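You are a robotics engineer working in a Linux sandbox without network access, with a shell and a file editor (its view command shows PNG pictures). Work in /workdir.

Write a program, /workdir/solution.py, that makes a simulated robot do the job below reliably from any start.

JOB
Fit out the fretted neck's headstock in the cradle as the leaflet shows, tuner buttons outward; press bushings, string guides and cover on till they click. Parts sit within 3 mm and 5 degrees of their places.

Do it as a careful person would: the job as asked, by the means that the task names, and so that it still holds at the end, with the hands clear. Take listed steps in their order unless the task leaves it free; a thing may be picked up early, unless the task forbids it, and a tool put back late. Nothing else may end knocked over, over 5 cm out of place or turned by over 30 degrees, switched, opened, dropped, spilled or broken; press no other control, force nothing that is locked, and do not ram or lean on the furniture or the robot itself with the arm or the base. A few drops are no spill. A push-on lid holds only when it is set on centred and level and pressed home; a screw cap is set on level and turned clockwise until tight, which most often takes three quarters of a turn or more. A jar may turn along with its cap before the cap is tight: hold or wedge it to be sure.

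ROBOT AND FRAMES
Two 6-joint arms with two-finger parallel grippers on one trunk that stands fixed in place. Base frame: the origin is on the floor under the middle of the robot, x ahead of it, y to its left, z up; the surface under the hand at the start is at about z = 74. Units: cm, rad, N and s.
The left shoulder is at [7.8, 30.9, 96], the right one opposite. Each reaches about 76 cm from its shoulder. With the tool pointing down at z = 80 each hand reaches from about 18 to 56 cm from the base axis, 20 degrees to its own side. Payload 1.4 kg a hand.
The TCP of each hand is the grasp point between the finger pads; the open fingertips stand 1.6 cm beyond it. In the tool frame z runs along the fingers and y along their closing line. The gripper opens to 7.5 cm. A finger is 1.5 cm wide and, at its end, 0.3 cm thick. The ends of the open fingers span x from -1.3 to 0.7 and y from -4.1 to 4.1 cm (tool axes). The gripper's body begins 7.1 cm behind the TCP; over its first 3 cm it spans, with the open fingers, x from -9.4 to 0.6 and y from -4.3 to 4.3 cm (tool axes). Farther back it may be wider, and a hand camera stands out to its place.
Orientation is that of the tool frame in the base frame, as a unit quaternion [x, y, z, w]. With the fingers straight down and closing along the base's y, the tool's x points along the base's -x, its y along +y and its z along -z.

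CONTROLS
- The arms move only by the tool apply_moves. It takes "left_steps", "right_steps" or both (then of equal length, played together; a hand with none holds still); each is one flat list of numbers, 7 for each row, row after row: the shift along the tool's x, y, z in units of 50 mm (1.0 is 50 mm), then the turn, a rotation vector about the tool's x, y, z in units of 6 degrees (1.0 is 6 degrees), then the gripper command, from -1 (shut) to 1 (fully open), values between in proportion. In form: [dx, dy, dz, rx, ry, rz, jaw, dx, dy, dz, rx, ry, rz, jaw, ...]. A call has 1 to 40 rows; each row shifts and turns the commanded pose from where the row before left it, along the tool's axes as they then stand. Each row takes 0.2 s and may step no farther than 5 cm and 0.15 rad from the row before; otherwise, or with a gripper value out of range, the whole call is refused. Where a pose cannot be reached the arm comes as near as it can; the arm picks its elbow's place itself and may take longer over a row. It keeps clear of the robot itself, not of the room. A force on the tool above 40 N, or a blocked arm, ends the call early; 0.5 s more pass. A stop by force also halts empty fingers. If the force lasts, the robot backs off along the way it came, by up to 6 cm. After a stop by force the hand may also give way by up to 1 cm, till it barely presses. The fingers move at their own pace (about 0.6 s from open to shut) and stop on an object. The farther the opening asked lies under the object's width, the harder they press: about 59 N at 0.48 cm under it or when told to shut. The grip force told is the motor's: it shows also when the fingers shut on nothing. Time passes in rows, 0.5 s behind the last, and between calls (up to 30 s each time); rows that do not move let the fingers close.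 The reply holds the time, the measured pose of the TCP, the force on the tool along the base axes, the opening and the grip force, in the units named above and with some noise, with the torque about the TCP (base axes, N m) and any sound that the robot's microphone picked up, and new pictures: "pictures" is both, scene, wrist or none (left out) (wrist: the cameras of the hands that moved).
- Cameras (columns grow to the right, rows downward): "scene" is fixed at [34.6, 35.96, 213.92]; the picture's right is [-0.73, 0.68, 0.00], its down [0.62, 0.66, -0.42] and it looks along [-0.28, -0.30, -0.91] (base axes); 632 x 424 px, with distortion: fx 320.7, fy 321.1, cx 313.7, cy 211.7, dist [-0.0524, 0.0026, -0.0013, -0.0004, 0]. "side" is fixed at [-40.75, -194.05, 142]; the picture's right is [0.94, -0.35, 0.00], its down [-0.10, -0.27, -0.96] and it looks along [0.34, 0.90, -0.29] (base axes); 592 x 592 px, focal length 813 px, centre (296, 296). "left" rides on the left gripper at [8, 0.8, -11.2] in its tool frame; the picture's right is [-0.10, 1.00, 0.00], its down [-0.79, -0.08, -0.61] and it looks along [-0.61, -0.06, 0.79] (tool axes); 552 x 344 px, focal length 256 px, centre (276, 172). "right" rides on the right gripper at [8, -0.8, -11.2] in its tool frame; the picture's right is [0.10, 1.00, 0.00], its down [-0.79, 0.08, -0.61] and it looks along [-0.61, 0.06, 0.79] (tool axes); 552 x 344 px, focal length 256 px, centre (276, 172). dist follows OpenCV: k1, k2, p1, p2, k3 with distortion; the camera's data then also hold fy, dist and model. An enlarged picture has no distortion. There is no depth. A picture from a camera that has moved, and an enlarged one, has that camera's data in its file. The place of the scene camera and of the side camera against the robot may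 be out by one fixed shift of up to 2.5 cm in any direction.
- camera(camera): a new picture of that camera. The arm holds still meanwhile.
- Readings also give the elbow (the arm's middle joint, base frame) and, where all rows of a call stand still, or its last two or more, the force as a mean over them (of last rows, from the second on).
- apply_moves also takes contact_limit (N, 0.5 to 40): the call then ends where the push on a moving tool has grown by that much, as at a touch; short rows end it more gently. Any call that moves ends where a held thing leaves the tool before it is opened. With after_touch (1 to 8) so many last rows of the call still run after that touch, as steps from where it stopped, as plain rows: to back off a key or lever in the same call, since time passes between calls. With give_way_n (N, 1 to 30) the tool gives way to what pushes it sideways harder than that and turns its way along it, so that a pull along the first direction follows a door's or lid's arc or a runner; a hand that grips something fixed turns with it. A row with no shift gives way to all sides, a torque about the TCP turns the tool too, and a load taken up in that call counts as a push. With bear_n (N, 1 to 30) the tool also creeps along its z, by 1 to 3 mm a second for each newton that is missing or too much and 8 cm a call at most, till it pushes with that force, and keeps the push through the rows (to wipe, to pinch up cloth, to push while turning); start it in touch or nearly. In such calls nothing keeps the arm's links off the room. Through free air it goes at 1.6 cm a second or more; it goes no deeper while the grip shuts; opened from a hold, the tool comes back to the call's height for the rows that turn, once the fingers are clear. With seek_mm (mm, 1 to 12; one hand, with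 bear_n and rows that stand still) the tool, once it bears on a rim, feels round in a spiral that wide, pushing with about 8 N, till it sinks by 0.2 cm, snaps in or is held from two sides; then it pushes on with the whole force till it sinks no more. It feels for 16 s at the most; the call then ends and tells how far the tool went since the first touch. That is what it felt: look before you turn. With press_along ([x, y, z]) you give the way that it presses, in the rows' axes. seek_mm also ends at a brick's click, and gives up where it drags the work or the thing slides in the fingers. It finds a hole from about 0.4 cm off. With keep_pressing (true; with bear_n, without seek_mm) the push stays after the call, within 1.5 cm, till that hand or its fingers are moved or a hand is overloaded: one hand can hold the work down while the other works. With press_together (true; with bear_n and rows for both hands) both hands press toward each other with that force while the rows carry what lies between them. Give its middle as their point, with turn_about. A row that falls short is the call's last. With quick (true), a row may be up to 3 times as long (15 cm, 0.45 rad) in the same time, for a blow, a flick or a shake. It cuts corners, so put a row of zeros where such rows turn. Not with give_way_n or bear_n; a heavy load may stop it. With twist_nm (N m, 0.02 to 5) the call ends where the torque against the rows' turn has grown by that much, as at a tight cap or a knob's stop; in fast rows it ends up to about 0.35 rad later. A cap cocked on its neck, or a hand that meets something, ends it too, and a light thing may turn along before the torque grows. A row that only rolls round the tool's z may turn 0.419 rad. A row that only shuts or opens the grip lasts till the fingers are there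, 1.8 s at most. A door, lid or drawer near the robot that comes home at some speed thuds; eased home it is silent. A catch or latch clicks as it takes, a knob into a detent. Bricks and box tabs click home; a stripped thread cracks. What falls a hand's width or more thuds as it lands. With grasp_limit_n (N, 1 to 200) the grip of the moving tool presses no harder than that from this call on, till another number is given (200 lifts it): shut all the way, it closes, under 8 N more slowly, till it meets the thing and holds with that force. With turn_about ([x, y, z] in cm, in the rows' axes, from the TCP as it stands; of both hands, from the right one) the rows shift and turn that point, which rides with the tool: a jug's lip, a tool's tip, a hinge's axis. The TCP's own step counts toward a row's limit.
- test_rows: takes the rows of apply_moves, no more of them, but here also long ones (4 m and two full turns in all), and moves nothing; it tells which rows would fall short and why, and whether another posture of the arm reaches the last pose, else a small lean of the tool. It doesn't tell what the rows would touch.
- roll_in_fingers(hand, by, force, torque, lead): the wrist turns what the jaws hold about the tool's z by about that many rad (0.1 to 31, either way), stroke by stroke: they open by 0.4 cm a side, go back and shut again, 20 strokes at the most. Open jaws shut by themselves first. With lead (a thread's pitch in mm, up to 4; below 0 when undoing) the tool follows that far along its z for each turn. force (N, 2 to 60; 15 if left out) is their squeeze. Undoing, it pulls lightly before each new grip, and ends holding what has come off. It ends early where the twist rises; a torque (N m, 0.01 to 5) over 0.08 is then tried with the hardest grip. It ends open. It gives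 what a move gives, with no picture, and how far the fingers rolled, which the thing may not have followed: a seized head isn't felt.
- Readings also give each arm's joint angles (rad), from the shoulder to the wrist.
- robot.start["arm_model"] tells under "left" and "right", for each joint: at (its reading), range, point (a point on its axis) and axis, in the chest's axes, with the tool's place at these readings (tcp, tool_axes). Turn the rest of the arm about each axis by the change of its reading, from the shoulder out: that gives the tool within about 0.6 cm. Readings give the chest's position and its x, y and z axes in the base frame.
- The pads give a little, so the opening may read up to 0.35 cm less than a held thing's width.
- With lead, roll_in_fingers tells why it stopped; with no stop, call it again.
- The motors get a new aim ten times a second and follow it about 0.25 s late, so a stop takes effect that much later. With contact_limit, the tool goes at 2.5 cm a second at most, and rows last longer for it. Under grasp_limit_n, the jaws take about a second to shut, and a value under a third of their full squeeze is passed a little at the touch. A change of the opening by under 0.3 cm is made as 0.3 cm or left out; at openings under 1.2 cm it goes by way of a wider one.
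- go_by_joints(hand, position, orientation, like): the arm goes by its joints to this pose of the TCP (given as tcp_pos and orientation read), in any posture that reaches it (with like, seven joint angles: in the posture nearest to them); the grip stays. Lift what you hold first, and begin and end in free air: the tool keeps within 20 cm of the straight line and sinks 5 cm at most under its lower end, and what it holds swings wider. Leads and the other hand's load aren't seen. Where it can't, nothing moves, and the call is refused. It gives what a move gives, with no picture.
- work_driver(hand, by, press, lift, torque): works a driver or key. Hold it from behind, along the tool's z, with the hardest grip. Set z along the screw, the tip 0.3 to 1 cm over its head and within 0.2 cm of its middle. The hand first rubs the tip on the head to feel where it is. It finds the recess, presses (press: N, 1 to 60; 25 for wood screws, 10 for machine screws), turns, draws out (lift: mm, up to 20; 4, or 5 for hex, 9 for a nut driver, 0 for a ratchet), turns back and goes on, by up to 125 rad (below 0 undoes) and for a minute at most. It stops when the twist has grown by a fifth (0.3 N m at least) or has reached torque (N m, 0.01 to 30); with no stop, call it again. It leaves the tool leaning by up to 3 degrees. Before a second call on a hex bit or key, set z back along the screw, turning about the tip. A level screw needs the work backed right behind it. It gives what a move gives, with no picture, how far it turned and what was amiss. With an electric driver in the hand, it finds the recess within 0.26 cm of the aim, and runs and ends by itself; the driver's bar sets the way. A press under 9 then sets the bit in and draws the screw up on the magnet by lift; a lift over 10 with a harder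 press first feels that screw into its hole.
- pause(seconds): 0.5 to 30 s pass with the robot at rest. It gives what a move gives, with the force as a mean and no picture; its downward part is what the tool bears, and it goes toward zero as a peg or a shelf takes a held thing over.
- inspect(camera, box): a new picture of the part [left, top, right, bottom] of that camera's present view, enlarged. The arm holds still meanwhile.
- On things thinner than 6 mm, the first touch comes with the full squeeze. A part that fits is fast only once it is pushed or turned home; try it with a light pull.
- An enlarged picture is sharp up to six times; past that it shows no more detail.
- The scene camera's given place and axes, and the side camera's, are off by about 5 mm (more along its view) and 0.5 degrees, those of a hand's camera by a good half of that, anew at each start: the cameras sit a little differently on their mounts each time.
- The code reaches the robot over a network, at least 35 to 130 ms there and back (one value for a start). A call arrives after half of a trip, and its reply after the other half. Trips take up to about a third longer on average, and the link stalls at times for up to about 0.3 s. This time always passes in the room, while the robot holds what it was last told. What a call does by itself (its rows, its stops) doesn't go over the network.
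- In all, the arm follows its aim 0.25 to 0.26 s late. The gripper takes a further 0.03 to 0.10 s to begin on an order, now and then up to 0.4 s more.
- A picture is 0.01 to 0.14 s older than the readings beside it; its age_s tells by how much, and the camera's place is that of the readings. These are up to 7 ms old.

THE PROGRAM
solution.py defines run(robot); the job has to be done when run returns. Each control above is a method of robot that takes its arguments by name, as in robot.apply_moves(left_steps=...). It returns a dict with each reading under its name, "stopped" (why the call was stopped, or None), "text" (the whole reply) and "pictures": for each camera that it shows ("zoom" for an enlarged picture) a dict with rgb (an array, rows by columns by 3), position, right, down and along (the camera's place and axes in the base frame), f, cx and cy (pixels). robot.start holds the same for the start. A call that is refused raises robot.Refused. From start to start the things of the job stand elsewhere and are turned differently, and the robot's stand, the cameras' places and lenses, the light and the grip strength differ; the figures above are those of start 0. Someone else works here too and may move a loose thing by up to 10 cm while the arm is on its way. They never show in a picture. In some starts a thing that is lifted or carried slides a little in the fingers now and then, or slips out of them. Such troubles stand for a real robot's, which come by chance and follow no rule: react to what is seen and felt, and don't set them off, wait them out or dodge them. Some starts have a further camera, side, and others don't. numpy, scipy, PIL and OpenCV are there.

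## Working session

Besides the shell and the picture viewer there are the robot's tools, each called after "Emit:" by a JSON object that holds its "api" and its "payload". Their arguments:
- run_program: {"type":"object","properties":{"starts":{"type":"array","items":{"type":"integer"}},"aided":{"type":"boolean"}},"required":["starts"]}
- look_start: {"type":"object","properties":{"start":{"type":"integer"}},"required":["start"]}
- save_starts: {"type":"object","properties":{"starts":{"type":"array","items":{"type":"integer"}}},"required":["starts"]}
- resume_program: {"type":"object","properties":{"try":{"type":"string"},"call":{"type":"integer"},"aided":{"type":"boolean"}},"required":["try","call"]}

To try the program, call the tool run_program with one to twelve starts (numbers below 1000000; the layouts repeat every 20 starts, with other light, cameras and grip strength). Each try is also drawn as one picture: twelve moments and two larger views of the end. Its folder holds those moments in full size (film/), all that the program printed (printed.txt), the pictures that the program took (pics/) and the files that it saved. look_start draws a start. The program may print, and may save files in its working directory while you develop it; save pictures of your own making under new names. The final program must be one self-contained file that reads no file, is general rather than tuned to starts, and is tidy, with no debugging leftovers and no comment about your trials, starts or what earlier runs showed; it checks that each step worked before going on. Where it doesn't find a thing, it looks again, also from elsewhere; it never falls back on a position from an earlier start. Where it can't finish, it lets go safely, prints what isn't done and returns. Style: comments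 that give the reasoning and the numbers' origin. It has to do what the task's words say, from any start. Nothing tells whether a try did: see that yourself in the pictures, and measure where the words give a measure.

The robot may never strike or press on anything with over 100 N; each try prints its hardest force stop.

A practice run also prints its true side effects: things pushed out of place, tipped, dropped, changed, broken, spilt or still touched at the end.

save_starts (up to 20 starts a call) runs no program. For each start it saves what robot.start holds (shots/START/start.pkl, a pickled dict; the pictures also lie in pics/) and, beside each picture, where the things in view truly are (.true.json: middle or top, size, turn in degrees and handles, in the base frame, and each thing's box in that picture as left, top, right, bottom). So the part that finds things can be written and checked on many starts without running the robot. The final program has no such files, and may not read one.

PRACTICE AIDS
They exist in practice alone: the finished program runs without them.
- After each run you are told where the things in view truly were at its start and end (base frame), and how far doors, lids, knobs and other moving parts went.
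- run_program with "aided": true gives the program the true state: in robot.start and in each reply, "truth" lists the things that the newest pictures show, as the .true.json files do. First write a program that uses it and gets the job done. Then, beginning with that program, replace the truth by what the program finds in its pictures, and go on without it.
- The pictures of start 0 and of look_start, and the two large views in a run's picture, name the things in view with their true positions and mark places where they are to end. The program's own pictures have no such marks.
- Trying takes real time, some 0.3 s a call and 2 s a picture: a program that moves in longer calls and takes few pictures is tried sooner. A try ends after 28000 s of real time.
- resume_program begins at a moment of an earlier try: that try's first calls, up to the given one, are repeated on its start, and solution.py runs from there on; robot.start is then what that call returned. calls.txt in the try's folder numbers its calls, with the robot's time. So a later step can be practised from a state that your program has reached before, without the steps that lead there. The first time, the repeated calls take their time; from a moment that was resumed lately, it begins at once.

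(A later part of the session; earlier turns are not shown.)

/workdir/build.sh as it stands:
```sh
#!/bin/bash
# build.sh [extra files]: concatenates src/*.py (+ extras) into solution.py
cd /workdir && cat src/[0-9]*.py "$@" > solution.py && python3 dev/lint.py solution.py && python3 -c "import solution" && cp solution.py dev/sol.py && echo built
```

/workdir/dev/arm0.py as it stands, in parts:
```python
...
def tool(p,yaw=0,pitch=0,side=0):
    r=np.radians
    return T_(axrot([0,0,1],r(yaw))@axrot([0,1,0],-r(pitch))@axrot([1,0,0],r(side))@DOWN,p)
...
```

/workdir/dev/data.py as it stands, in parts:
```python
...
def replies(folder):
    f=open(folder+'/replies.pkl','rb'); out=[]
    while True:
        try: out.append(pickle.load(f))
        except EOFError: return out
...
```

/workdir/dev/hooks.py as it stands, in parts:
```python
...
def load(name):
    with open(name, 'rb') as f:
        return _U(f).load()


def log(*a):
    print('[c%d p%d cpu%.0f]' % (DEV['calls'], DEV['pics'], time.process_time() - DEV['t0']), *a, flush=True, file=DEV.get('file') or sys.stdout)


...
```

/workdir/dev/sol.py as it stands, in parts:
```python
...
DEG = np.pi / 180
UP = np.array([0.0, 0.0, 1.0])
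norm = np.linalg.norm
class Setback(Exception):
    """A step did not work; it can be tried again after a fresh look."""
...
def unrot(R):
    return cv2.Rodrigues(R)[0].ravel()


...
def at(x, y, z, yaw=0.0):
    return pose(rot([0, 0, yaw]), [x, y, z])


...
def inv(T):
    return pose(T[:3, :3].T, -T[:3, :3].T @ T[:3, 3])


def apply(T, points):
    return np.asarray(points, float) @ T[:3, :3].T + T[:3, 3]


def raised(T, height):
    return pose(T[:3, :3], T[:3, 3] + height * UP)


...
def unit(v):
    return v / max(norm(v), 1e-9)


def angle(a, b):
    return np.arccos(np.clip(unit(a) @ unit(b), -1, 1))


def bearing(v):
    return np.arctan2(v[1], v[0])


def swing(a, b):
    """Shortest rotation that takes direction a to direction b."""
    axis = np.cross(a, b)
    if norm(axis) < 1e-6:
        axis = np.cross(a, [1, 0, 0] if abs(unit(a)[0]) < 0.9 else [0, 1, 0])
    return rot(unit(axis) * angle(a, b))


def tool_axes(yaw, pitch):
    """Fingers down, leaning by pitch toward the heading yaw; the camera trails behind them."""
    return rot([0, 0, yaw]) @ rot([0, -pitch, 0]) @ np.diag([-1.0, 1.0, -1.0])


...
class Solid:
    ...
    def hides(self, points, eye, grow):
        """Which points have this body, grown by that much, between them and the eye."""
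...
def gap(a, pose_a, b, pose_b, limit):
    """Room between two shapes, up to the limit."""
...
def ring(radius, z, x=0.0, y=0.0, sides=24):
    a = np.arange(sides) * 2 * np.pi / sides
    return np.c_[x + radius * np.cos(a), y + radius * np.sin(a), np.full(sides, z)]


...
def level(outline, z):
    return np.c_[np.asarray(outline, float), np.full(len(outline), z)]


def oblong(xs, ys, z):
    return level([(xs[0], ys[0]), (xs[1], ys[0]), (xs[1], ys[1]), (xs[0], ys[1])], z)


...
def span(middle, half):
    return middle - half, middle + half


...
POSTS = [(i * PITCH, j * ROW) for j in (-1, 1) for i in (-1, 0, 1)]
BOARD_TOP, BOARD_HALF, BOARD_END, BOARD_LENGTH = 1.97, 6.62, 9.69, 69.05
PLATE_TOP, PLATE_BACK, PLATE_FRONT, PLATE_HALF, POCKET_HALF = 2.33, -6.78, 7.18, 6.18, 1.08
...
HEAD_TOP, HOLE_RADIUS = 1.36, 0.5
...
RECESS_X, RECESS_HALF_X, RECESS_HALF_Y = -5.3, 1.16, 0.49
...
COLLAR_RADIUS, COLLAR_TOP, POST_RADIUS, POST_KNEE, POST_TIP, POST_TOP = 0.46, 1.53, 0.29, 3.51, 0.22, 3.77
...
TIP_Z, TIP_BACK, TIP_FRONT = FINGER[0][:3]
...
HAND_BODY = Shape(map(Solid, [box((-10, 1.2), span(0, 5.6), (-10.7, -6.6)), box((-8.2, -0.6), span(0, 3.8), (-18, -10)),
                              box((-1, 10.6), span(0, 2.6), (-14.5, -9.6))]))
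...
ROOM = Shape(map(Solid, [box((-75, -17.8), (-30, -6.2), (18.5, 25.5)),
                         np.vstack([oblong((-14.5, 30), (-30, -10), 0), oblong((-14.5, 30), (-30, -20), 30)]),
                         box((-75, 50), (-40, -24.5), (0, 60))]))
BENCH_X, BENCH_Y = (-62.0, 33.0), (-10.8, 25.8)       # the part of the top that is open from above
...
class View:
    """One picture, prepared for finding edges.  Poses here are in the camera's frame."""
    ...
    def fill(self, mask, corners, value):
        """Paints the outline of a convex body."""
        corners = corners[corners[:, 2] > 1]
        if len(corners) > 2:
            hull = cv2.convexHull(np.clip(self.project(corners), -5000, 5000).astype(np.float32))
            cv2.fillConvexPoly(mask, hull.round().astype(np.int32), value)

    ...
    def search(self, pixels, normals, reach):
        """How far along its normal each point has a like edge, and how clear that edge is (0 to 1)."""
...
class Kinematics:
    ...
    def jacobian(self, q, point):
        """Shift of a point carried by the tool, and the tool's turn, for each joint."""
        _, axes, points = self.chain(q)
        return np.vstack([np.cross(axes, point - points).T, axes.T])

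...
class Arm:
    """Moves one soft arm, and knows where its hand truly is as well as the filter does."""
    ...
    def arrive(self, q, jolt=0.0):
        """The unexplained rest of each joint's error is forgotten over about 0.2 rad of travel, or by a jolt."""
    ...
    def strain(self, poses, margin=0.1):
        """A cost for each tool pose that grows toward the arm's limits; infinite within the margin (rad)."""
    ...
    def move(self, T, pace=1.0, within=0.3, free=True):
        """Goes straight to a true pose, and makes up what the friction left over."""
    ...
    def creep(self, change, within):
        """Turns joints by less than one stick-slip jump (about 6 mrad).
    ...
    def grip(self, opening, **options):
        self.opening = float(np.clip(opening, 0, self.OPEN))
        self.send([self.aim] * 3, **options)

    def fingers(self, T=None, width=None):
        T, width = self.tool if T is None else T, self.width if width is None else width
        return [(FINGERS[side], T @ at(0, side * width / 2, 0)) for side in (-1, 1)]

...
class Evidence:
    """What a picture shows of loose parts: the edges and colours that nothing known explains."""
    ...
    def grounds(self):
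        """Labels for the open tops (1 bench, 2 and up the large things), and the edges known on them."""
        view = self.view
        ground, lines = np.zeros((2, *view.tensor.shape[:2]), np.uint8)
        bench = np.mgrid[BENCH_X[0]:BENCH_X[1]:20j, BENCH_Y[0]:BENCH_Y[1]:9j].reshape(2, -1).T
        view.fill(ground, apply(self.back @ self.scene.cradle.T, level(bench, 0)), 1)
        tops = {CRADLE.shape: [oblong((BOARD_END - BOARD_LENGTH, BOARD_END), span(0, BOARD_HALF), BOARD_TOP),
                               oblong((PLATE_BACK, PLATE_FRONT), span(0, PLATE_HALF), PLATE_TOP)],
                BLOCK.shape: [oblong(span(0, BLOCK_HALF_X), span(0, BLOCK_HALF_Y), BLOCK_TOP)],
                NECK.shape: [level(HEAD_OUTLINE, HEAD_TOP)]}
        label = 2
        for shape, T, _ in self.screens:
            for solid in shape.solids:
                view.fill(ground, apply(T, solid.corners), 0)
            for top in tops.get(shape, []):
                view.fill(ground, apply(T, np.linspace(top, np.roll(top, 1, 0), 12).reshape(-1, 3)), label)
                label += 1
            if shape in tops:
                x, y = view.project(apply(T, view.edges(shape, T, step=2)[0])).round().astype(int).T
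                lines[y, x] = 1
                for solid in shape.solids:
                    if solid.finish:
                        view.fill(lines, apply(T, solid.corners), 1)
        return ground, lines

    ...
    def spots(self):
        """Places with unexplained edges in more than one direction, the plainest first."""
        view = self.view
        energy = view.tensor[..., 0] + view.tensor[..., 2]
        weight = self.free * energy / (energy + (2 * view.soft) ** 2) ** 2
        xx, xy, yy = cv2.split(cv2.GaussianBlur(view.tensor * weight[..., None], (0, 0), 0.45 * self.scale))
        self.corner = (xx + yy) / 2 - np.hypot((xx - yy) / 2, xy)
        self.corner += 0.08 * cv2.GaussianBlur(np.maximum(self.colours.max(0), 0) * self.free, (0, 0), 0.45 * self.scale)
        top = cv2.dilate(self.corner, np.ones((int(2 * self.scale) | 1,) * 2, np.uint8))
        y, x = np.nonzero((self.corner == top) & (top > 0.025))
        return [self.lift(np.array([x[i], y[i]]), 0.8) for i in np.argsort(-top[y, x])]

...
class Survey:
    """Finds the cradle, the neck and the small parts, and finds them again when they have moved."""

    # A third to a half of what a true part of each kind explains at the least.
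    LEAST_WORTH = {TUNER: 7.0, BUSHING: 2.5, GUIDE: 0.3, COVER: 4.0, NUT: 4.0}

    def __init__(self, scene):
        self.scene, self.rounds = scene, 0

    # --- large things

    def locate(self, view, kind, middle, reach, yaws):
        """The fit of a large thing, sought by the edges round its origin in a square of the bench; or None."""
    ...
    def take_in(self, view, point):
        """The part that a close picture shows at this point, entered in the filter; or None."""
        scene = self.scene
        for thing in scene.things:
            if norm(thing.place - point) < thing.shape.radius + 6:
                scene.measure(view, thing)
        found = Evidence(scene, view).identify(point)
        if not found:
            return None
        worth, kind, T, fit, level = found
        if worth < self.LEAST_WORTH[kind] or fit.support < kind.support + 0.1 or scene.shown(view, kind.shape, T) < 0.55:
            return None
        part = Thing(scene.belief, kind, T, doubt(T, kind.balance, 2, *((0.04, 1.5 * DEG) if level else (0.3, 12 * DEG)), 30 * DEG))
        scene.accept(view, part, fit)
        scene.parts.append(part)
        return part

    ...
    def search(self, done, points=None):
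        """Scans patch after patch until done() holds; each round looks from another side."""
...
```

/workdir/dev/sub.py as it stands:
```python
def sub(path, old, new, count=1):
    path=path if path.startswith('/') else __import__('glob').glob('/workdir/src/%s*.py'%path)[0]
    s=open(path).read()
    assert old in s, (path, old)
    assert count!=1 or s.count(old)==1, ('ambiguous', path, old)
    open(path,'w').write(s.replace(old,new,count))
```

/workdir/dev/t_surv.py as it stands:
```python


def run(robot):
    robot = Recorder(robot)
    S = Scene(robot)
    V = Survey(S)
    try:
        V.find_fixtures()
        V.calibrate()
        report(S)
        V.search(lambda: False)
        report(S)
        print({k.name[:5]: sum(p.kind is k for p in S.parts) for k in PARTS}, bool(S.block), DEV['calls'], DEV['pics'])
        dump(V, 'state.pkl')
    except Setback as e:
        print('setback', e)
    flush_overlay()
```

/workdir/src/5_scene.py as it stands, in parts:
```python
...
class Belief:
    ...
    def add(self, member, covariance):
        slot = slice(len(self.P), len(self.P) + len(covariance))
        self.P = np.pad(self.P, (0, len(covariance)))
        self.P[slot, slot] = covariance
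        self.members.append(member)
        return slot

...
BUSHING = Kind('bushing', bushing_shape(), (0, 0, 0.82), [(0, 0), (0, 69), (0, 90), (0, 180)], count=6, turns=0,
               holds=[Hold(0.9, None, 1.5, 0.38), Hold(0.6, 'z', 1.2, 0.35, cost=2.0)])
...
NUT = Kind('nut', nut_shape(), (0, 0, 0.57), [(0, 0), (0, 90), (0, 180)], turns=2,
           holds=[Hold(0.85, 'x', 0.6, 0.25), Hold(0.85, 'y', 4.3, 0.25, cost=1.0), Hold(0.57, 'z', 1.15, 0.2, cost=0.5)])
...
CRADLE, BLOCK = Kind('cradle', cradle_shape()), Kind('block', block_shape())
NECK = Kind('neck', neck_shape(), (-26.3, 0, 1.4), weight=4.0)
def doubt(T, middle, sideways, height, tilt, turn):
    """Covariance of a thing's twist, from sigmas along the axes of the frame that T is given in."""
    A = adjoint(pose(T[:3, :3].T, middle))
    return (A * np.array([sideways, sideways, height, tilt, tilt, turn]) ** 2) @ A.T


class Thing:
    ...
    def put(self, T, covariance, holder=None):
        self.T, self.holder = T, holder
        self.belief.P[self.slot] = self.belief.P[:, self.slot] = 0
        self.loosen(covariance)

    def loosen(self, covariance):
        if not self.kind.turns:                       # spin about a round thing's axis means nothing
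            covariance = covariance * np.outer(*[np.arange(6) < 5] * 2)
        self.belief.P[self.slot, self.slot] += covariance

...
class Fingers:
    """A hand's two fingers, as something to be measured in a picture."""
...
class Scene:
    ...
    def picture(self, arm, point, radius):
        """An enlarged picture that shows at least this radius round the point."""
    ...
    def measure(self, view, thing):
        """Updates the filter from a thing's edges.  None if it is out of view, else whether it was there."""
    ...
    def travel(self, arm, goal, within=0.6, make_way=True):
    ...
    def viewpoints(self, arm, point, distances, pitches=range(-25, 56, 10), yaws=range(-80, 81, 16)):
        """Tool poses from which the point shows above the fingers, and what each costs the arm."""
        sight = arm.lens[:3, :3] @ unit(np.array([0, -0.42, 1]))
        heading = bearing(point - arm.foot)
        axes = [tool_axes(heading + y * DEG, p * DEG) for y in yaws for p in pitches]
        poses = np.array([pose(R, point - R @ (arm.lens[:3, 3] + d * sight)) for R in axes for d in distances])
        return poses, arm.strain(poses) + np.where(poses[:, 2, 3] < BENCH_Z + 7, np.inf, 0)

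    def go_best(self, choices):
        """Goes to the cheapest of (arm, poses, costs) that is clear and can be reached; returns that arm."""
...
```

View /workdir/v/a.png

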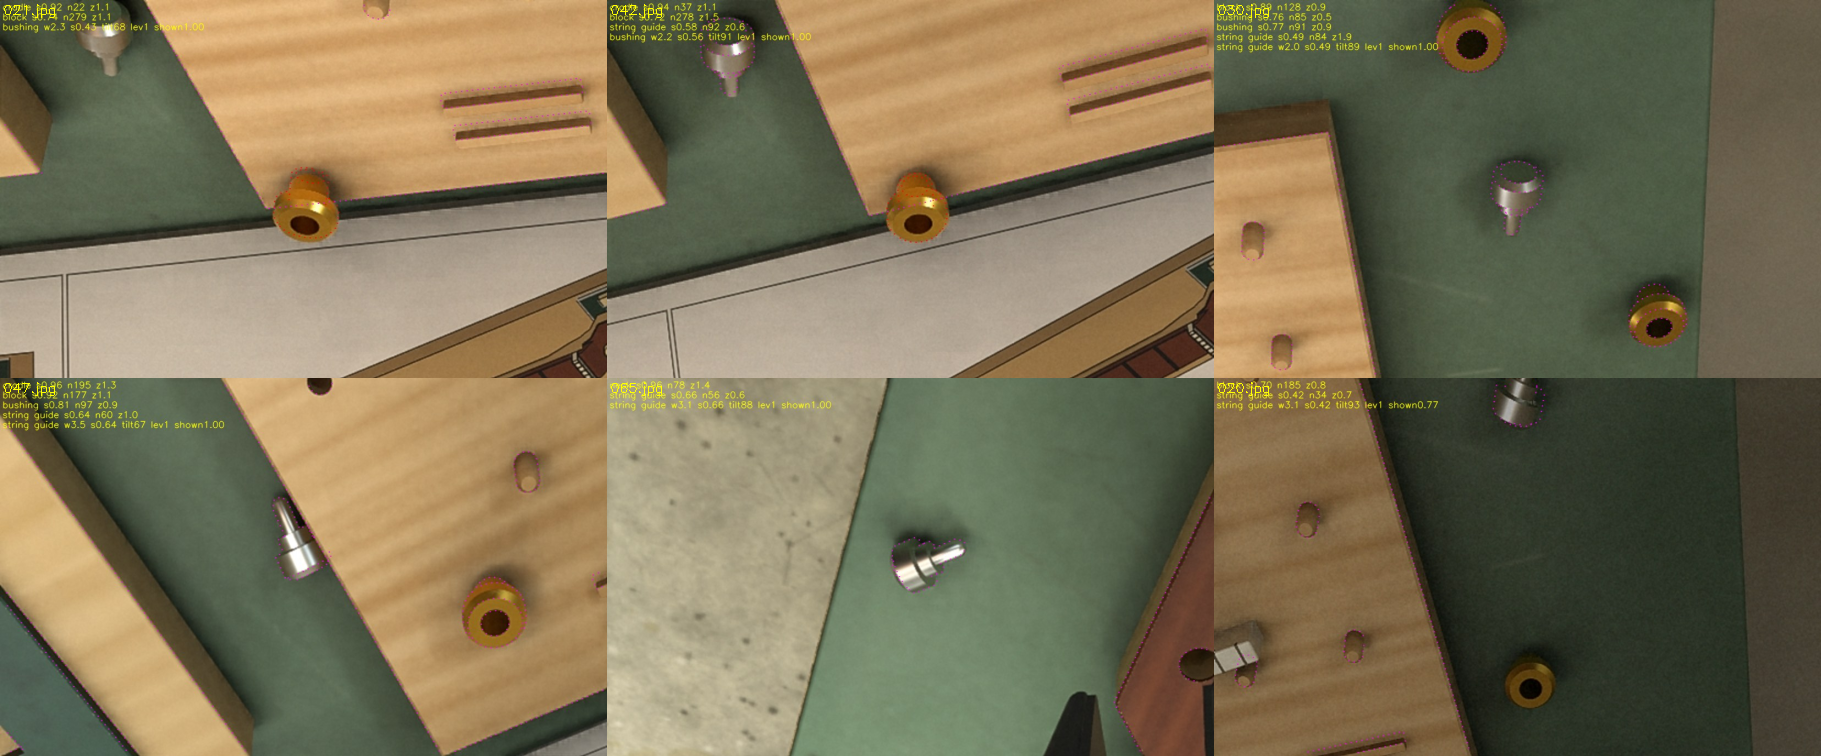

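```bash
cd /workdir/dev && python3 - <<'EOF'
from sub import sub
sub('6','''        """Labels for the open tops (1 bench, 2 and up the large things), and the edges known on them."""
        view = self.view
        ground, lines = np.zeros((2, *view.tensor.shape[:2]), np.uint8)
''','''        """Labels for the open tops (1 beyond the bench, 2 bench, 3 and up the large things), and the edges known on them."""
        view = self.view
        ground, lines = np.ones(view.tensor.shape[:2], np.uint8), np.zeros(view.tensor.shape[:2], np.uint8)
''')
sub('6','level(bench, 0)), 1)','level(bench, 0)), 2)')
sub('6','''        label = 2
''','''        holes = {CRADLE.shape: [oblong(span(x, POCKET_HALF), span(y, POCKET_HALF), PLATE_TOP) for x, y in POSTS],
                 NECK.shape: [ring(HOLE_RADIUS, HEAD_TOP, x, y) for x, y in POSTS]
                 + [oblong(span(RECESS_X, RECESS_HALF_X), span(0, RECESS_HALF_Y), HEAD_TOP)]}
        label = 3
''')
sub('6','''                label += 1
''','''                label += 1
            for hole in holes.get(shape, []):
                view.fill(ground, apply(T, hole), 0)
''')
sub('6','''        weight = self.free * energy /''','''        free = self.free * (self.ground > 1)
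        weight = free * energy /''')
sub('6','''        self.corner = (xx + yy) / 2 - np.hypot((xx - yy) / 2, xy)
        self.corner += 0.08 * cv2.GaussianBlur(np.maximum(self.colours.max(0), 0) * self.free, (0, 0), 0.45 * self.scale)
        top = cv2.dilate(self.corner, np.ones((int(2 * self.scale) | 1,) * 2, np.uint8))
        y, x = np.nonzero((self.corner == top) & (top > 0.025))''','''        corner = (xx + yy) / 2 - np.hypot((xx - yy) / 2, xy)
        corner += 0.08 * cv2.GaussianBlur(np.maximum(self.colours.max(0), 0) * free, (0, 0), 0.45 * self.scale)
        top = cv2.dilate(corner, np.ones((int(2 * self.scale) | 1,) * 2, np.uint8))
        y, x = np.nonzero((corner == top) & (top > 0.03))''')
sub('7','COVER: 4.0, NUT: 4.0','COVER: 4.5, NUT: 4.5')
sub('7','fit.support < kind.support + 0.1','fit.support < 1.45 * kind.support')
EOF
cd .. && ./build.sh dev/hooks.py dev/t_surv.py && cd dev && cat > det4.py <<'EOF'
from data import *
for s,ids in ((4,(21,42,47,48)),(0,(49,53,72,76,80,47,65)),(3,(75,20,21)),(6,range(19,30))):
    for i in ids:
        d=load('/workdir/runs/016_start%d/snap/%03d.pkl'%(s,i)); S=d['scene']; v=View(d['picture']); v.arm=d['arm']; V=Survey(S)
        l=[x for x in open('/workdir/runs/016_start%d/log.txt'%s) if ' p%d '%i in x and 'take_in' in x]
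        if not l: continue
        p=np.array(re.search(r'take_in \[(.*?)\]',l[0])[1].split(),float); print(s,i,len([q for q in Evidence(S,v).spots() if norm(q-p)<1.5]),end=' '); V.take_in(v,p)
EOF
python3 det4.py | cut -c1-150; grep -rhi "block" ../runs/0{09,10,11,13}*/printed.txt | grep -i "arm\|stop" | cut -c1-330 | head -5
```

```text
built
4 21 1 [c0 p0 cpu1] take_in [66.6 17.6 76.1] TAKEN bushing w9.0 s0.82 tilt1 lev1 shown1.00
4 42 1 [c0 p0 cpu1] take_in [66.6 17.5 76.1] TAKEN bushing w8.2 s0.80 tilt1 lev1 shown1.00
4 47 0 [c0 p0 cpu2] take_in [55.9 -1.3 77.2] refused nothing
4 48 0 [c0 p0 cpu3] take_in [55.8  2.7 77.2] refused nothing
0 49 0 [c0 p0 cpu4] take_in [49.7 -1.3 77.2] refused nothing
0 53 0 [c0 p0 cpu5] take_in [43.9 -2.1 77.2] refused nothing
0 72 0 [c0 p0 cpu6] take_in [43.8  1.2 77.2] refused nothing
0 76 0 [c0 p0 cpu6] take_in [49.2 -7.2 77.2] refused nothing
0 80 0 [c0 p0 cpu7] take_in [43.8 -6.2 77.2] refused nothing
0 47 1 [c0 p0 cpu8] take_in [49.9 10.4 74.8] TAKEN string guide w3.4 s0.61 tilt68 lev1 shown1.00
0 65 1 [c0 p0 cpu9] take_in [ 22.8 -15.7  74.8] TAKEN string guide w3.1 s0.64 tilt90 lev1 shown1.00
3 75 0 [c0 p0 cpu10] take_in [ 39.8 -14.1  76.2] refused nothing
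3 20 1 [c0 p0 cpu10] take_in [51.4 25.  74.8] TAKEN string guide w2.9 s0.38 tilt92 lev1 shown0.77
3 21 1 [c0 p0 cpu11] take_in [55.8 14.9 76.1] TAKEN nut w9.5 s0.80 tilt1 lev1 shown1.00
6 19 1 [c0 p0 cpu12] take_in [56.  23.4 74.8] TAKEN bushing w8.6 s0.81 tilt0 lev1 shown1.00
6 20 1 [c0 p0 cpu13] take_in [52.2 28.  74.8] TAKEN bushing w8.8 s0.74 tilt0 lev1 shown1.00
6 21 1 [c0 p0 cpu13] take_in [50.8 22.6 74.8] TAKEN string guide w2.9 s0.55 tilt92 lev1 shown1.00
6 22 1 [c0 p0 cpu15] take_in [45.9 24.2 74.8] refused machine head w9.6 s0.97 tilt90 lev1 shown0.08
6 23 1 [c0 p0 cpu15] take_in [46.9 16.8 76.1] TAKEN cover w17.1 s0.85 tilt3 lev1 shown1.00
6 25 1 [c0 p0 cpu16] take_in [33.  19.6 74.8] TAKEN machine head w18.8 s0.78 tilt0 lev1 shown0.93
6 26 1 [c0 p0 cpu17] take_in [43.9 28.2 74.8] TAKEN bushing w8.2 s0.74 tilt1 lev1 shown1.00
6 27 1 [c0 p0 cpu18] take_in [42.5 25.1 74.8] TAKEN machine head w20.8 s0.80 tilt1 lev1 shown1.00
6 28 1 [c0 p0 cpu19] take_in [39.4 22.9 74.8] TAKEN string guide w2.8 s0.56 tilt93 lev1 shown1.00
6 29 1 [c0 p0 cpu19] take_in [39.4 16.4 76.1] TAKEN nut w14.6 s0.93 tilt0 lev1 shown1.00
STOPPED stopped in row 1 (right hand): the arm was blocked (forearm on something outside); the commanded pose is now the measured one
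STOPPED stopped in row 3 (right hand): the arm was blocked; the commanded pose is now the measured one
STOPPED stopped in row 1 (right hand): the arm was blocked (forearm on something outside); the commanded pose is now the measured one
```

```bash
cd /workdir && for r in 009_start0 010_start0 011_start0 013_start0; do echo == $r; grep -c . runs/$r/printed.txt; grep -n -i "stop\|block" runs/$r/printed.txt | cut -c1-260 | head -6; done; grep -n -B2 -A22 "def run" runs/010_start0/solution.py | cut -c1-200 | tail -45; python3 - <<'EOF'
import pickle
f=open('/workdir/runs/016_start0/replies.pkl','rb')
for i in range(3):
    r=pickle.load(f)
    if r[1]=='apply_moves': print(list(r[3].keys())); print(r[3]['text'][:200]); break
EOF
```

```text
== 009_start0
1
== 010_start0
4
1:STOPPED stopped in row 1 (right hand): the arm was blocked (forearm on something outside); the commanded pose is now the measured one
2:STOPPED stopped in row 4 (right hand): the force on the tool passed its limit at 40 N (the readings are from after the stop); the commanded pose is now the measured one
3:STOPPED stopped in row 2 (right hand): the force on the tool changed by as much as was asked; the commanded pose now lies on the row's line, as far along as the tool got
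4:{'stopped': None, 'text': 'right hand would fall short: row 1 (row 1: joint 4 at its end (1 is at the shoulder); short by 31.8 cm and 0.0 rad; no clear posture reaches the last pose from here)', 'right hand would fall short': 'row 1 (row 1: joint 4 at its en
== 011_start0
0
== 013_start0
20
86-        s.send([q,q]);return True
87-import pickle
88:def run(robot):
89-    a=Arm(robot,'right');log=[]
90-    def rec(tag,r):
91-        log.append((tag,a.q.copy(),a.qc.copy(),np.array(r['right_contact_force']),np.array(r['right_moment']),r['time_s'],r['stopped'],r['text'] if tag[0]=='X' else ''))
92-    a.jaw=-1
93-    a.go(tool([48,-8,90],28,20));a.go(tool([48,-8,84],28,20));q0=a.qc.copy()
94-    st=np.array([1,3,2,2,2,2])/1000.
95-    for k in list(range(0,30))+list(range(30,-8,-1)):
96-        rec('ramp',a.send([q0+k*st]))
97-    rng=np.random.default_rng(0);band=np.array([6,28,15,17,16,14])/1000.
98-    for mode in (0,1):
99-      for k in range(8):
100-        t=q0+rng.uniform(-1,1,6)*0.006
101-        if mode==0: P=[t+band*s*(-1)**i for i,s in enumerate(np.linspace(1.6,0.6,10))]
102-        else: P=[t+band*s*(-1)**(i//2) for i,s in enumerate(np.linspace(1.5,0.6,20))]
103-        rec('dither%d'%mode,a.send(P+[t]))
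104-    a.go(tool([48,-25,88],8,20));a.go(tool([48,-25,80],8,20))
105-    for z in list(np.arange(79.5,69,-0.75))+list(np.arange(70,81,1.5)):
106-        r=a.send([a.solve(tool([48,-25,z],8,20))]);rec('press',r)
107-        if r['stopped'] or r['right_contact_force'][2]>28:break
108-    a.go(tool([48,-25,84],8,20));a.go(tool([48,-25,78.5],8,20));rec('pre',a.r)
109-    d=[float(x) for x in a.C[:3,:3].T@[0,0,-1]]
110-    for n in (8,20):
['stopped', 'text', 'time_s', 'left_tcp_pos', 'left_orientation', 'left_contact_force', 'left_moment', 'left_width', 'left_finger_force', 'left_joint angles', 'left_elbow', 'right_tcp_pos', 'right_orientation', 'right_contact_force', 'right_moment', 'right_width', 'right_finger_force', 'right_joint angles', 'right_elbow', "left joints allow a turn about the tool's z of", 'chest position', 'chest axes', 'truth']
time_s: 3.1
left_tcp_pos: [32.99, 30.01, 100.11]
left_orientation: [0.001, 0.996, -0.002, 0.092]
left_contact_force: [0.8, 0.8, -0.1]
left_moment: [-0.02, 0.02, -0.07]
left_width: 7.5
left_finger_forc
```

```bash
cd /workdir && cat > src/8_plan.py <<'EOF'


# --------------------------------------------------------------------------------- planning

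class Seat:
    """Where a part belongs: T in the frame of its base.

    travel: how far above this the part first engages.  entry: how deep it must be in to be let go."""

    def __init__(self, kind, base, T, travel, entry, clicks=False):
        self.kind, self.base, self.T, self.travel, self.entry, self.clicks = kind, base, T, travel, entry, clicks
        self.part, self.done = None, False

    @property
    def pose(self):
        return self.base.pose @ self.T

    def miss(self, part):
        """How far the part is off: sideways, in height, in tilt and in turn."""
        T = inv(self.pose) @ part.pose
        turn = abs(np.angle(np.exp(1j * self.kind.turns * bearing(T[:, 0])))) / max(self.kind.turns, 1)
        return norm(T[:2, 3]), T[2, 3], angle(T[:3, 2], UP), turn


def alike(kind, T):
    """The poses that look the same as T.  A round part that lies keeps its y axis level."""
    count = kind.turns or (24 if abs(T[2, 2]) > 0.99 else 2)
    return [T @ at(0, 0, 0, 2 * np.pi * i / count) for i in range(count)]


def closings(P, hold):
    """Headings of the tool at which the pads close level on this hold of a part at P."""
    if hold.axis is None and abs(P[2, 2]) > 0.9:
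        return np.arange(24) * 15 * DEG
    axis = unit(np.cross(UP, P[:3, 2]) if hold.axis is None else P[:3, :3] @ hold.axis)
    return bearing(axis) + np.array([-90, 90] if abs(axis[2]) < 0.45 else []) * DEG


def tip_corner(R):
    """The lowest point of the fingertips, between the fingers, in the tool's frame."""
    return np.array([np.interp(R[2, 0], (-0.08, 0.08), (TIP_FRONT, TIP_BACK)), 0, TIP_Z])


def grasp(kind, P, hold, yaw, pitch):
    """The tool's pose for this hold.  Leaning fingers take the part near their lowest corner."""
    R, point = tool_axes(yaw, pitch), apply(P, hold.point)
    depth = min(hold.depth, point[2] - apply(P, kind.shape.corners)[:, 2].min() - 0.08)
    corner = tip_corner(R)
    x = (TIP_FRONT + TIP_BACK) / 2 + 0.3 * np.clip(pitch / (35 * DEG), -1, 1)
    return pose(R, point - R @ [x, 0, TIP_Z + (depth - R[2, 0] * (x - corner[0])) / R[2, 2]])


def canonical(kind, hold, G):
    """The tool's pose in a part's frame; a round part is spun so that the closing line is along y."""
    return G if kind.turns else at(0, 0, 0, np.pi / 2 - bearing(G[:, 1 if hold.axis is None else 0])) @ G


Way = collections.namedtuple('Way', 'cost part arm hold yaw pitch opening goal')


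class Planner:
    """Chooses the arm, the grasp and the goal for a part, by way of the bench if it must be taken anew."""

    REGRASP = 4.0                                     # on the scale of Arm.strain, where 1 is a slightly awkward pose

    def __init__(self, scene):
        self.scene, self.rooms = scene, {}
        self.random, self.whim = np.random.default_rng(0), 0.0

    @staticmethod
    def awkwardness(arm, poses):
        """Upright fingers are best: past 35 degrees the camera comes close to the bench and sees little."""
        lean = np.arccos(np.clip(-poses[..., 2, 2], -1, 1))
        cost = arm.strain(poses) + 1.8 * lean ** 2 + 25 * np.maximum(lean - 36 * DEG, 0) + 8 * abs(poses[..., 2, 1])
        return np.where(lean < 56 * DEG, cost, np.inf)

    def crowding(self, arm, T, width, part, P=None):
        """A cost for little room round the fingers; the part counts only if it lies at P."""
        key = (arm.side, round(width, 2), P is None, T.round(2).tobytes())
        if key not in self.rooms:
            room = self.scene.room(arm, T, width, skip=[part], limit=0.45, planning=True)
            for shape, F in arm.fingers(T, width) if P is not None else []:
                room = gap(shape, F, part.shape, P, room)
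            self.rooms[key] = 8 * (0.45 - room) if room > 0.02 else np.inf
        return self.rooms[key]

    def grasps(self, kind, P):
        """All (hold, yaw, pitch) for a part at P, the tool's poses, and these in the part's frame."""
        choices = [(hold, yaw, pitch * DEG) for hold in kind.holds for yaw in closings(P, hold) for pitch in range(-40, 46, 5)]
        tools = np.array([grasp(kind, P, *choice) for choice in choices]).reshape(-1, 4, 4)
        relative = np.array([canonical(kind, choice[0], inv(P) @ T) for choice, T in zip(choices, tools)]).reshape(-1, 4, 4)
        return choices, tools, relative

    def cheapest(self, part, P, goals, extra=0.0):
        """The best clear way from P to one of the goal poses (where the part is let go), or None."""
        choices, tools, relative = self.grasps(part.kind, P)
        if not choices:
            return None
        ends, holding = np.array(goals) @ relative[:, None], np.array([choice[0].cost for choice in choices])
        holding += self.whim * self.random.random(len(choices))
        costs = np.array([(self.awkwardness(arm, tools) + holding)[:, None] + self.awkwardness(arm, ends) + extra
                          for arm in self.scene.arms])
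        best, found = Way(np.inf, *[None] * 7), 0
        for a, i, j in zip(*np.unravel_index(np.argsort(costs, axis=None), costs.shape)):
            if costs[a, i, j] >= best.cost or found > 30:
                break
            arm, hold = self.scene.arms[a], choices[i][0]
            cost, opening = min((self.crowding(arm, tools[i], hold.width + play, part, P), hold.width + play) for play in (1.0, 0.5))
            if cost < np.inf:
                cost += costs[a, i, j] + self.crowding(arm, ends[i, j], hold.width + 0.6, part) / 2
                found += cost < np.inf
                if cost < best.cost:
                    best = Way(cost, part, arm, *choices[i], opening, j)
        return best if best.cost < np.inf else None

    def free_places(self, part):
        """A few points on the open bench that both arms reach, far from everything else."""
        scene = self.scene
        grid = np.mgrid[BENCH_X[0]:BENCH_X[1] - 5:1.5, BOARD_HALF + 4:BENCH_Y[1] - 5:1.5].reshape(2, -1).T
        points = apply(scene.cradle.T, level(grid, 0))
        points = points[np.max([norm(points[:, :2] - arm.foot[:2], axis=1) for arm in scene.arms], 0) < 62]
        room = np.full(len(points), 7.0)
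        for thing in scene.things:
            if thing is not part:
                local = apply(inv(thing.pose), points + UP)
                room = np.min([room] + [solid.distance(local) for solid in thing.shape.solids], 0)
        score = room - 0.08 * np.max([norm(points[:, :2] - arm.foot[:2], axis=1) for arm in scene.arms], 0)
        score[room < part.shape.radius + 1] = -np.inf
        places = []
        while len(places) < 4 and score.max() > -np.inf:
            places.append(points[score.argmax()])
            score[norm(points - places[-1], axis=1) < 7] = -np.inf
        return places

    def stopovers(self, part):
        """Poses on the open bench, for each way that the part may be laid down in."""
        spots = [at(*place, yaw * DEG) for place in self.free_places(part) for yaw in range(0, 360, 20)]
        return [np.array(spots).reshape(-1, 4, 4) @ rest for rest in part.kind.rests[:part.kind.stable]]

    def seat_goals(self, seats):
        """(seat, pose in its base's frame) for all that a part may take, and the poses at which it can be let go."""
        goals = [(seat, T) for seat in seats for T in alike(seat.kind, seat.T)]
        return goals, [raised(seat.base.pose @ T, seat.travel - seat.entry) for seat, T in goals]

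    def plan(self, parts, seats):
        """The next move as a Way whose goal is (seat, pose), or (None, pose) for a stop on the bench."""
        self.rooms = {}
        goals, poses = self.seat_goals(seats)
        direct = min(filter(None, (self.cheapest(part, part.pose, poses) for part in parts)), key=lambda way: way.cost, default=None)
        ways = [direct._replace(goal=goals[direct.goal])] if direct else []
        if parts[0].kind.rests and not (direct and direct.cost < self.REGRASP + 4):
            ways += filter(None, (self.detour(part, poses) for part in parts))
        if not ways:
            raise Setback(f'no grasp for a {parts[0].kind.name}')
        return min(ways, key=lambda way: way.cost)

    def detour(self, part, finals):
        """The best way to a pose on the bench from which the part can then go to its seat."""
        kind, stops, onward = part.kind, [], []
        for poses in self.stopovers(part):
            if len(poses):
                choices, _, relative = self.grasps(kind, poses[0])
                tools = (poses @ inv(poses[0]))[:, None] @ self.grasps(kind, poses[0])[1]
                rest = [self.awkwardness(arm, np.array(finals) @ relative[:, None]).min(1) + [choice[0].cost for choice in choices]
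                        + self.awkwardness(arm, tools) for arm in self.scene.arms]
                stops += list(poses)
                # A stop with no way on is still a step toward one that has.
                onward += list(np.minimum(np.min(rest, axis=(0, 2)), 20))
        if not stops:
            return None
        stops, onward, known = np.array(stops), np.array(onward), set()
        goals = np.array([T for stop in stops for T in alike(kind, stop)[:None if abs(stop[2, 2]) < 0.99 or kind.turns else 1]])
        owner = np.array([i for i, stop in enumerate(stops) for _ in alike(kind, stop)[:None if abs(stop[2, 2]) < 0.99 or kind.turns else 1]])
        for _ in range(6):
            way = self.cheapest(part, part.pose, goals, self.REGRASP + onward[owner])
            if way is None:
                return None
            i = owner[way.goal]
            if i in known:
                break
            known.add(i)
            further = self.cheapest(part, stops[i], finals)
            if further and further.cost < onward[i] + 4:
                return way._replace(cost=way.cost + further.cost - onward[i], goal=(None, goals[way.goal]))
            onward[i] = min(further.cost if further else np.inf, 20)
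        return way._replace(goal=(None, goals[way.goal]))

    def placing(self, arm, poses):
        """Which of these poses the part in the hand is best let go at."""
        self.rooms = {}
        tools = np.array(poses) @ inv(arm.held.T)
        costs = self.awkwardness(arm, tools)
        for i in np.argsort(costs)[:40]:
            costs[i] += self.crowding(arm, tools[i], arm.width + 0.6, arm.held) / 2 - 100
        if costs.min() > 0:
            raise Setback(f'the {arm.held.kind.name} cannot be set down as it is held')
        return costs.argmin()

    def pressing(self, part, point, opening, favourite):
        """An arm and the tool's axes for bearing down with the fingertips on this point."""
        self.rooms = {}
        axes = [tool_axes(yaw * DEG, pitch * DEG) for yaw in range(-120, 121, 10) for pitch in range(5, 46, 5)]
        tools = np.array([pose(R, point - R @ tip_corner(R)) for R in axes])
        best = (np.inf,)
        for arm in self.scene.arms:
            costs = self.awkwardness(arm, tools) + self.whim * self.random.random(len(tools))
            costs += 0.5 * np.array([norm(unrot(R.T @ arm.tool[:3, :3])) for R in axes]) if arm is favourite else 2.5
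            for i in np.argsort(costs)[:25]:
                if costs[i] < best[0]:
                    best = min(best, (costs[i] + self.crowding(arm, raised(tools[i], 0.2), opening, part), arm.side, i))
        if best[0] == np.inf:
            raise Setback(f'no way to press on the {part.kind.name}')
        return self.scene.arms[best[1] == 'right'], axes[best[2]]
EOF
cat > src/9a_hands.py <<'EOF'


# --------------------------------------------------------------------------------- handling

def slip(part, shift, turn):
    """Covariance for a held part that has slid between the pads, which keep it from moving across them."""
    return doubt(part.T, part.hold.point, 1, 1, 1, 1) * 0 + spread(part.T, part.hold.point,
                                                                  [shift, shift / 8, shift, turn / 4, turn, turn / 4])


class Hands:
    """Takes parts up, sets them down, and fits and presses them under the eyes of both cameras."""

    HOVER = 0.25                                      # a part is aimed from this far above where it engages

    def __init__(self, scene, survey, planner):
        self.scene, self.survey, self.planner = scene, survey, planner

    # --- taking and leaving

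    def pick(self, way):
        scene, arm, part, hold = self.scene, way.arm, way.part, way.hold

        def target():
            yaws = closings(part.pose, hold)
            if not len(yaws):
                raise Setback(f'the {part.kind.name} lies otherwise than it seemed')
            return grasp(part.kind, part.pose, hold, yaws[np.cos(yaws - way.yaw).argmax()], way.pitch)
        arm.grip(way.opening)
        T = target()
        rise = apply(part.pose, part.shape.corners)[:, 2].max() - apply(T, tip_corner(T))[2]
        scene.travel(arm, raised(T, rise + 3))
        self.survey.confirm(arm, part, closely=True)
        arm.move(raised(target(), rise + 0.4), within=0.2)
        self.survey.confirm(arm, part)
        arm.move(target(), within=0.2, free=False)
        for _ in range(3):
            self.survey.confirm(arm, part)
            point = apply(inv(target()) @ part.pose, hold.point)
            miss = apply(target(), point) - apply(arm.tool, point)
            if abs(miss[2]) < 0.07 and norm(miss[:2]) < 0.12:
                break
            arm.creep(arm.correction(target(), point, part.shape.radius), 0.04)
        arm.grip(0)
        if not hold.width - 0.55 < arm.width < hold.width + 0.35:
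            arm.grip(way.opening)
            raise Setback(f'the fingers missed the {part.kind.name}')
        # The pads have centred the part and squared it up.
        T = inv(arm.tool) @ part.pose
        point = apply(T, hold.point)
        axis = T[:3, 2] if hold.axis is None else T[:3, :3] @ hold.axis
        R = swing(axis, axis * ([1, 0, 1] if hold.axis is None else [0, 1, 0]) if hold.point[2] != part.kind.balance[2] or True else axis) @ T[:3, :3]
        T = inv(canonical(part.kind, hold, inv(pose(R, point * [1, 0, 1] - R @ hold.point))))
        part.hold, arm.held = hold, part
        part.put(T, spread(T, hold.point, [0.1, 0.04, 0.1, 1.5 * DEG, 4 * DEG, 2 * DEG]), arm)
        arm.move(raised(arm.tool, 1.5), pace=0.5, free=False)
        self.check_held(arm)

    def check_held(self, arm, view=None):
        """Measures how the part sits in the fingers, allowing for it to have slid there."""
        scene, part = self.scene, arm.held
        view = view or scene.picture(arm, apply(part.pose, part.hold.point), min(part.shape.radius + 1, 8))
        for shift, turn in ((0.015, 0.4 * DEG), (0.15, 5 * DEG), (0.4, 15 * DEG)):
            part.loosen(slip(part, shift, turn))
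            if scene.measure(view, part) is not False:
                return
        raise Setback(f'the {part.kind.name} is not in the fingers as it was')

    def let_go(self, arm, base=None):
        """Opens the fingers just enough, and lifts them clear of the part."""
        part = arm.held
        P = part.pose
        arm.held = None
        part.put(inv(base.pose) @ P if base else P, doubt(P, part.kind.balance, 0.1, 0.15, 2 * DEG, 2 * DEG), base)
        arm.grip(arm.width + 0.9)
        rise = apply(P, part.shape.corners)[:, 2].max() - apply(arm.tool, tip_corner(arm.tool))[2]
        arm.move(raised(arm.tool, rise + 1.5), pace=0.7, free=False)

    def put_down(self, arm, P):
        """Sets the held part on the bench at P."""
        scene, part = self.scene, arm.held
        scene.travel(arm, raised(P, 2.0) @ inv(part.T), within=0.3)
        self.check_held(arm)
        arm.move(raised(P, 0.4) @ inv(part.T), pace=0.5, within=0.2)
        point = apply(part.T, part.kind.balance)
        arm.push(arm.correction(raised(P, -0.3) @ inv(part.T), point, 1.0, arm.BIG), 0.5, point)
        self.let_go(arm)
        part.put(P, doubt(P, part.kind.balance, 0.4, 0.04, 2 * DEG, 5 * DEG))

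    # --- fitting

    def watch(self, worker, marks):
        """Brings the other hand's camera to where it sees these points from a new side."""
        scene, point = self.scene, marks.mean(0)
        arm = scene.other(worker)
        poses, costs = scene.viewpoints(arm, point, (25, 30, 36, 43), range(-25, 66, 10))
        seen = apply(inv(arm.camera), point)
        poses = np.concatenate([poses, [arm.tool]])
        in_view = seen[2] > 0 and abs(seen[0]) < 0.8 * seen[2] and -0.55 * seen[2] < seen[1] < -0.05 * seen[2]
        costs = np.r_[0.5 * costs + 1, 0 if in_view else np.inf]
        eyes = (poses @ arm.lens)[:, :3, 3]
        distance = norm(point - eyes, axis=1)
        rays = (point - eyes) / distance[:, None]
        parallax = np.arccos(abs(rays @ unit(point - worker.camera[:3, 3])))
        costs += 6 * np.maximum(60 * DEG - parallax, 0) + 3 * abs(np.arccos(-rays[:, 2]) - 55 * DEG) + 0.08 * distance
        screens = worker.fingers() + [(HAND_BODY, worker.tool), (ROOM, scene.cradle.T)]
        screens += [(t.shape, t.pose) for t in scene.parts if t is not worker.held and 1 < norm(t.place - point) < 9]
        for mark in marks:
            hidden = np.zeros(len(eyes), bool)
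            for shape, T in screens:
                local, eye = apply(inv(T), eyes), apply(inv(T), mark)
                for solid in shape.solids:
                    hidden |= solid.hides(local, eye, -0.05)
            costs += 6 * hidden / len(marks)
        scene.go_best([(arm, poses, costs)], make_way=False)

    def observe(self, worker, seat, part, arms=None):
        """Both cameras measure the part against its seat.  Returns how many of them saw it there."""
        scene, count = self.scene, 0
        for arm in arms or (worker, scene.other(worker)):
            middle = (apply(seat.pose, seat.travel * UP) + apply(part.pose, UP)) / 2
            view = scene.picture(arm, middle, 7.0 if part is scene.neck else max(2.6, part.shape.radius + 0.8))
            if not scene.measure(view, seat.base):
                arm.arrive(arm.q, jolt=1.0)
                scene.measure(view, seat.base)
            for other in scene.parts:
                if other is not part and other.holder and norm(other.place - middle) < (8 if part is scene.neck else 2.5):
                    scene.measure(view, other)
            if part is arm.held and part is not scene.neck:
                self.check_held(arm, view)
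                count += 1
            else:
                count += bool(scene.measure(view, part))
        return count

    def aim(self, arm, target, point, size, look):
        """Lines the tool up so that the shoulder alone, turning on, takes it to target().

        The joints stick and slip by millimetres; with one joint moving, that can't put the tool off sideways."""
        for attempt in range(6):
            look()
            change = arm.correction(target(), point, size)
            J = arm.kin.jacobian(arm.true_q, apply(arm.tool, point))
            drop, aside = -J[2, 1] * change[1], J @ (change * (np.arange(6) != 1))
            if norm(aside[:2]) + size * abs(aside[5]) < 0.02 + 0.004 * attempt and drop > 0.05:
                return
            change[1] *= 1 - np.clip(drop, 0.15, 0.45) / drop
            arm.creep(change, 0.008)

    def insert(self, arm, seat, goal):
        """Brings the held part into its seat as deep as the fingers can; goal is its pose on the seat's base."""
        scene, part = self.scene, arm.held
        foot = lambda: part.T[:3, 3]
        above = lambda height: raised(seat.base.pose @ goal, height) @ inv(part.T)
        depth = lambda: seat.travel - seat.miss(part)[1]
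        size = 0.0 if not part.kind.turns else min(part.shape.radius, 4.0) / 2
        scene.travel(arm, above(seat.travel + 1.3), within=0.4)
        self.watch(arm, apply(part.pose, ring(min(part.shape.radius, 3) / 2, 0.3, sides=8)))
        self.observe(arm, seat, part)
        for attempt in range(4):
            arm.move(above(seat.travel + self.HOVER + 0.1), pace=0.5, within=0.2)
            self.aim(arm, lambda: above(seat.travel - 0.03), foot(), size, lambda: self.observe(arm, seat, part))
            for wiggle in (0, 0.008, 0.016):
                arm.push(arm.correction(above(seat.travel - 0.3), foot(), size) * (np.arange(6) == 1), 2.0, foot(), wiggle)
                part.loosen(slip(part, 0.05, 2 * DEG))
                self.observe(arm, seat, part)
                if depth() > 0.15:
                    break
            if depth() > 0.15:
                break
            arm.move(raised(arm.tool, 0.7), pace=0.5, free=False)
        else:
            raise Setback(f'the {part.kind.name} did not go in')
        for wiggle in (0, 0.008, 0.016):
            if depth() > seat.entry - 0.06 and (wiggle or not seat.clicks):
                break
            arm.push(arm.correction(raised(arm.tool, -seat.miss(part)[1]), foot(), 10.0, arm.ALL), 5.0, foot(), wiggle)
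            part.loosen(slip(part, 0.05, 2 * DEG))
            self.observe(arm, seat, part)
        self.let_go(arm, seat.base)
        seat.part = part

    def press(self, seat, favourite):
        """Bears down on a part that stands in its seat, harder and harder, till it clicks."""
        scene, part = self.scene, seat.part
        top = part.shape.corners[:, 2].max() * UP
        # A bushing is pressed astride its post.
        opening = 2 * POST_RADIUS + 0.25 if part.kind is BUSHING else 0.0
        arm, R = self.planner.pressing(part, apply(seat.pose, top), opening, favourite)
        corner = tip_corner(R)
        above = lambda height: pose(R, apply(part.pose, top) + height * UP - R @ corner)
        reach = max(seat.travel - seat.miss(part)[1] - top[2], 0.0) if part.kind is BUSHING else 0.0
        arm.grip(opening)
        scene.travel(arm, above(reach + 1.2), within=0.4)
        self.watch(arm, apply(part.pose, ring(0.6, top[2] - 0.3, sides=8)))

        def look():
            scene.measure(scene.picture(arm, apply(arm.tool, corner), 2.6), Fingers(arm))
            self.observe(arm, seat, part, [arm])
        look()
        arm.move(above(reach + 0.35), pace=0.5, within=0.2)
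        self.aim(arm, lambda: above(reach), corner, 0.0, look)
        arm.push(arm.correction(above(-0.1), corner, 10.0, arm.ALL), 1.0, corner)
        arm.heard = ''
        for force in (8, 14, 20, 26, 32):
            arm.bear(force, corner, seat.miss(part)[1])
            if 'click' in arm.heard:
                break
        arm.relax()
        seat.done = 'click' in arm.heard
        part.put(seat.T @ at(0, 0, 0 if seat.done else seat.miss(part)[1] / 2, bearing((inv(seat.T) @ part.T)[:, 0])),
                 doubt(part.T, part.kind.balance, 0.05, 0.05 if seat.done else 0.3, 2 * DEG, 2 * DEG), seat.base)
        arm.move(raised(arm.tool, reach + 2.5), pace=0.7, free=False)
        return arm
EOF
```

```text
(no output)
```

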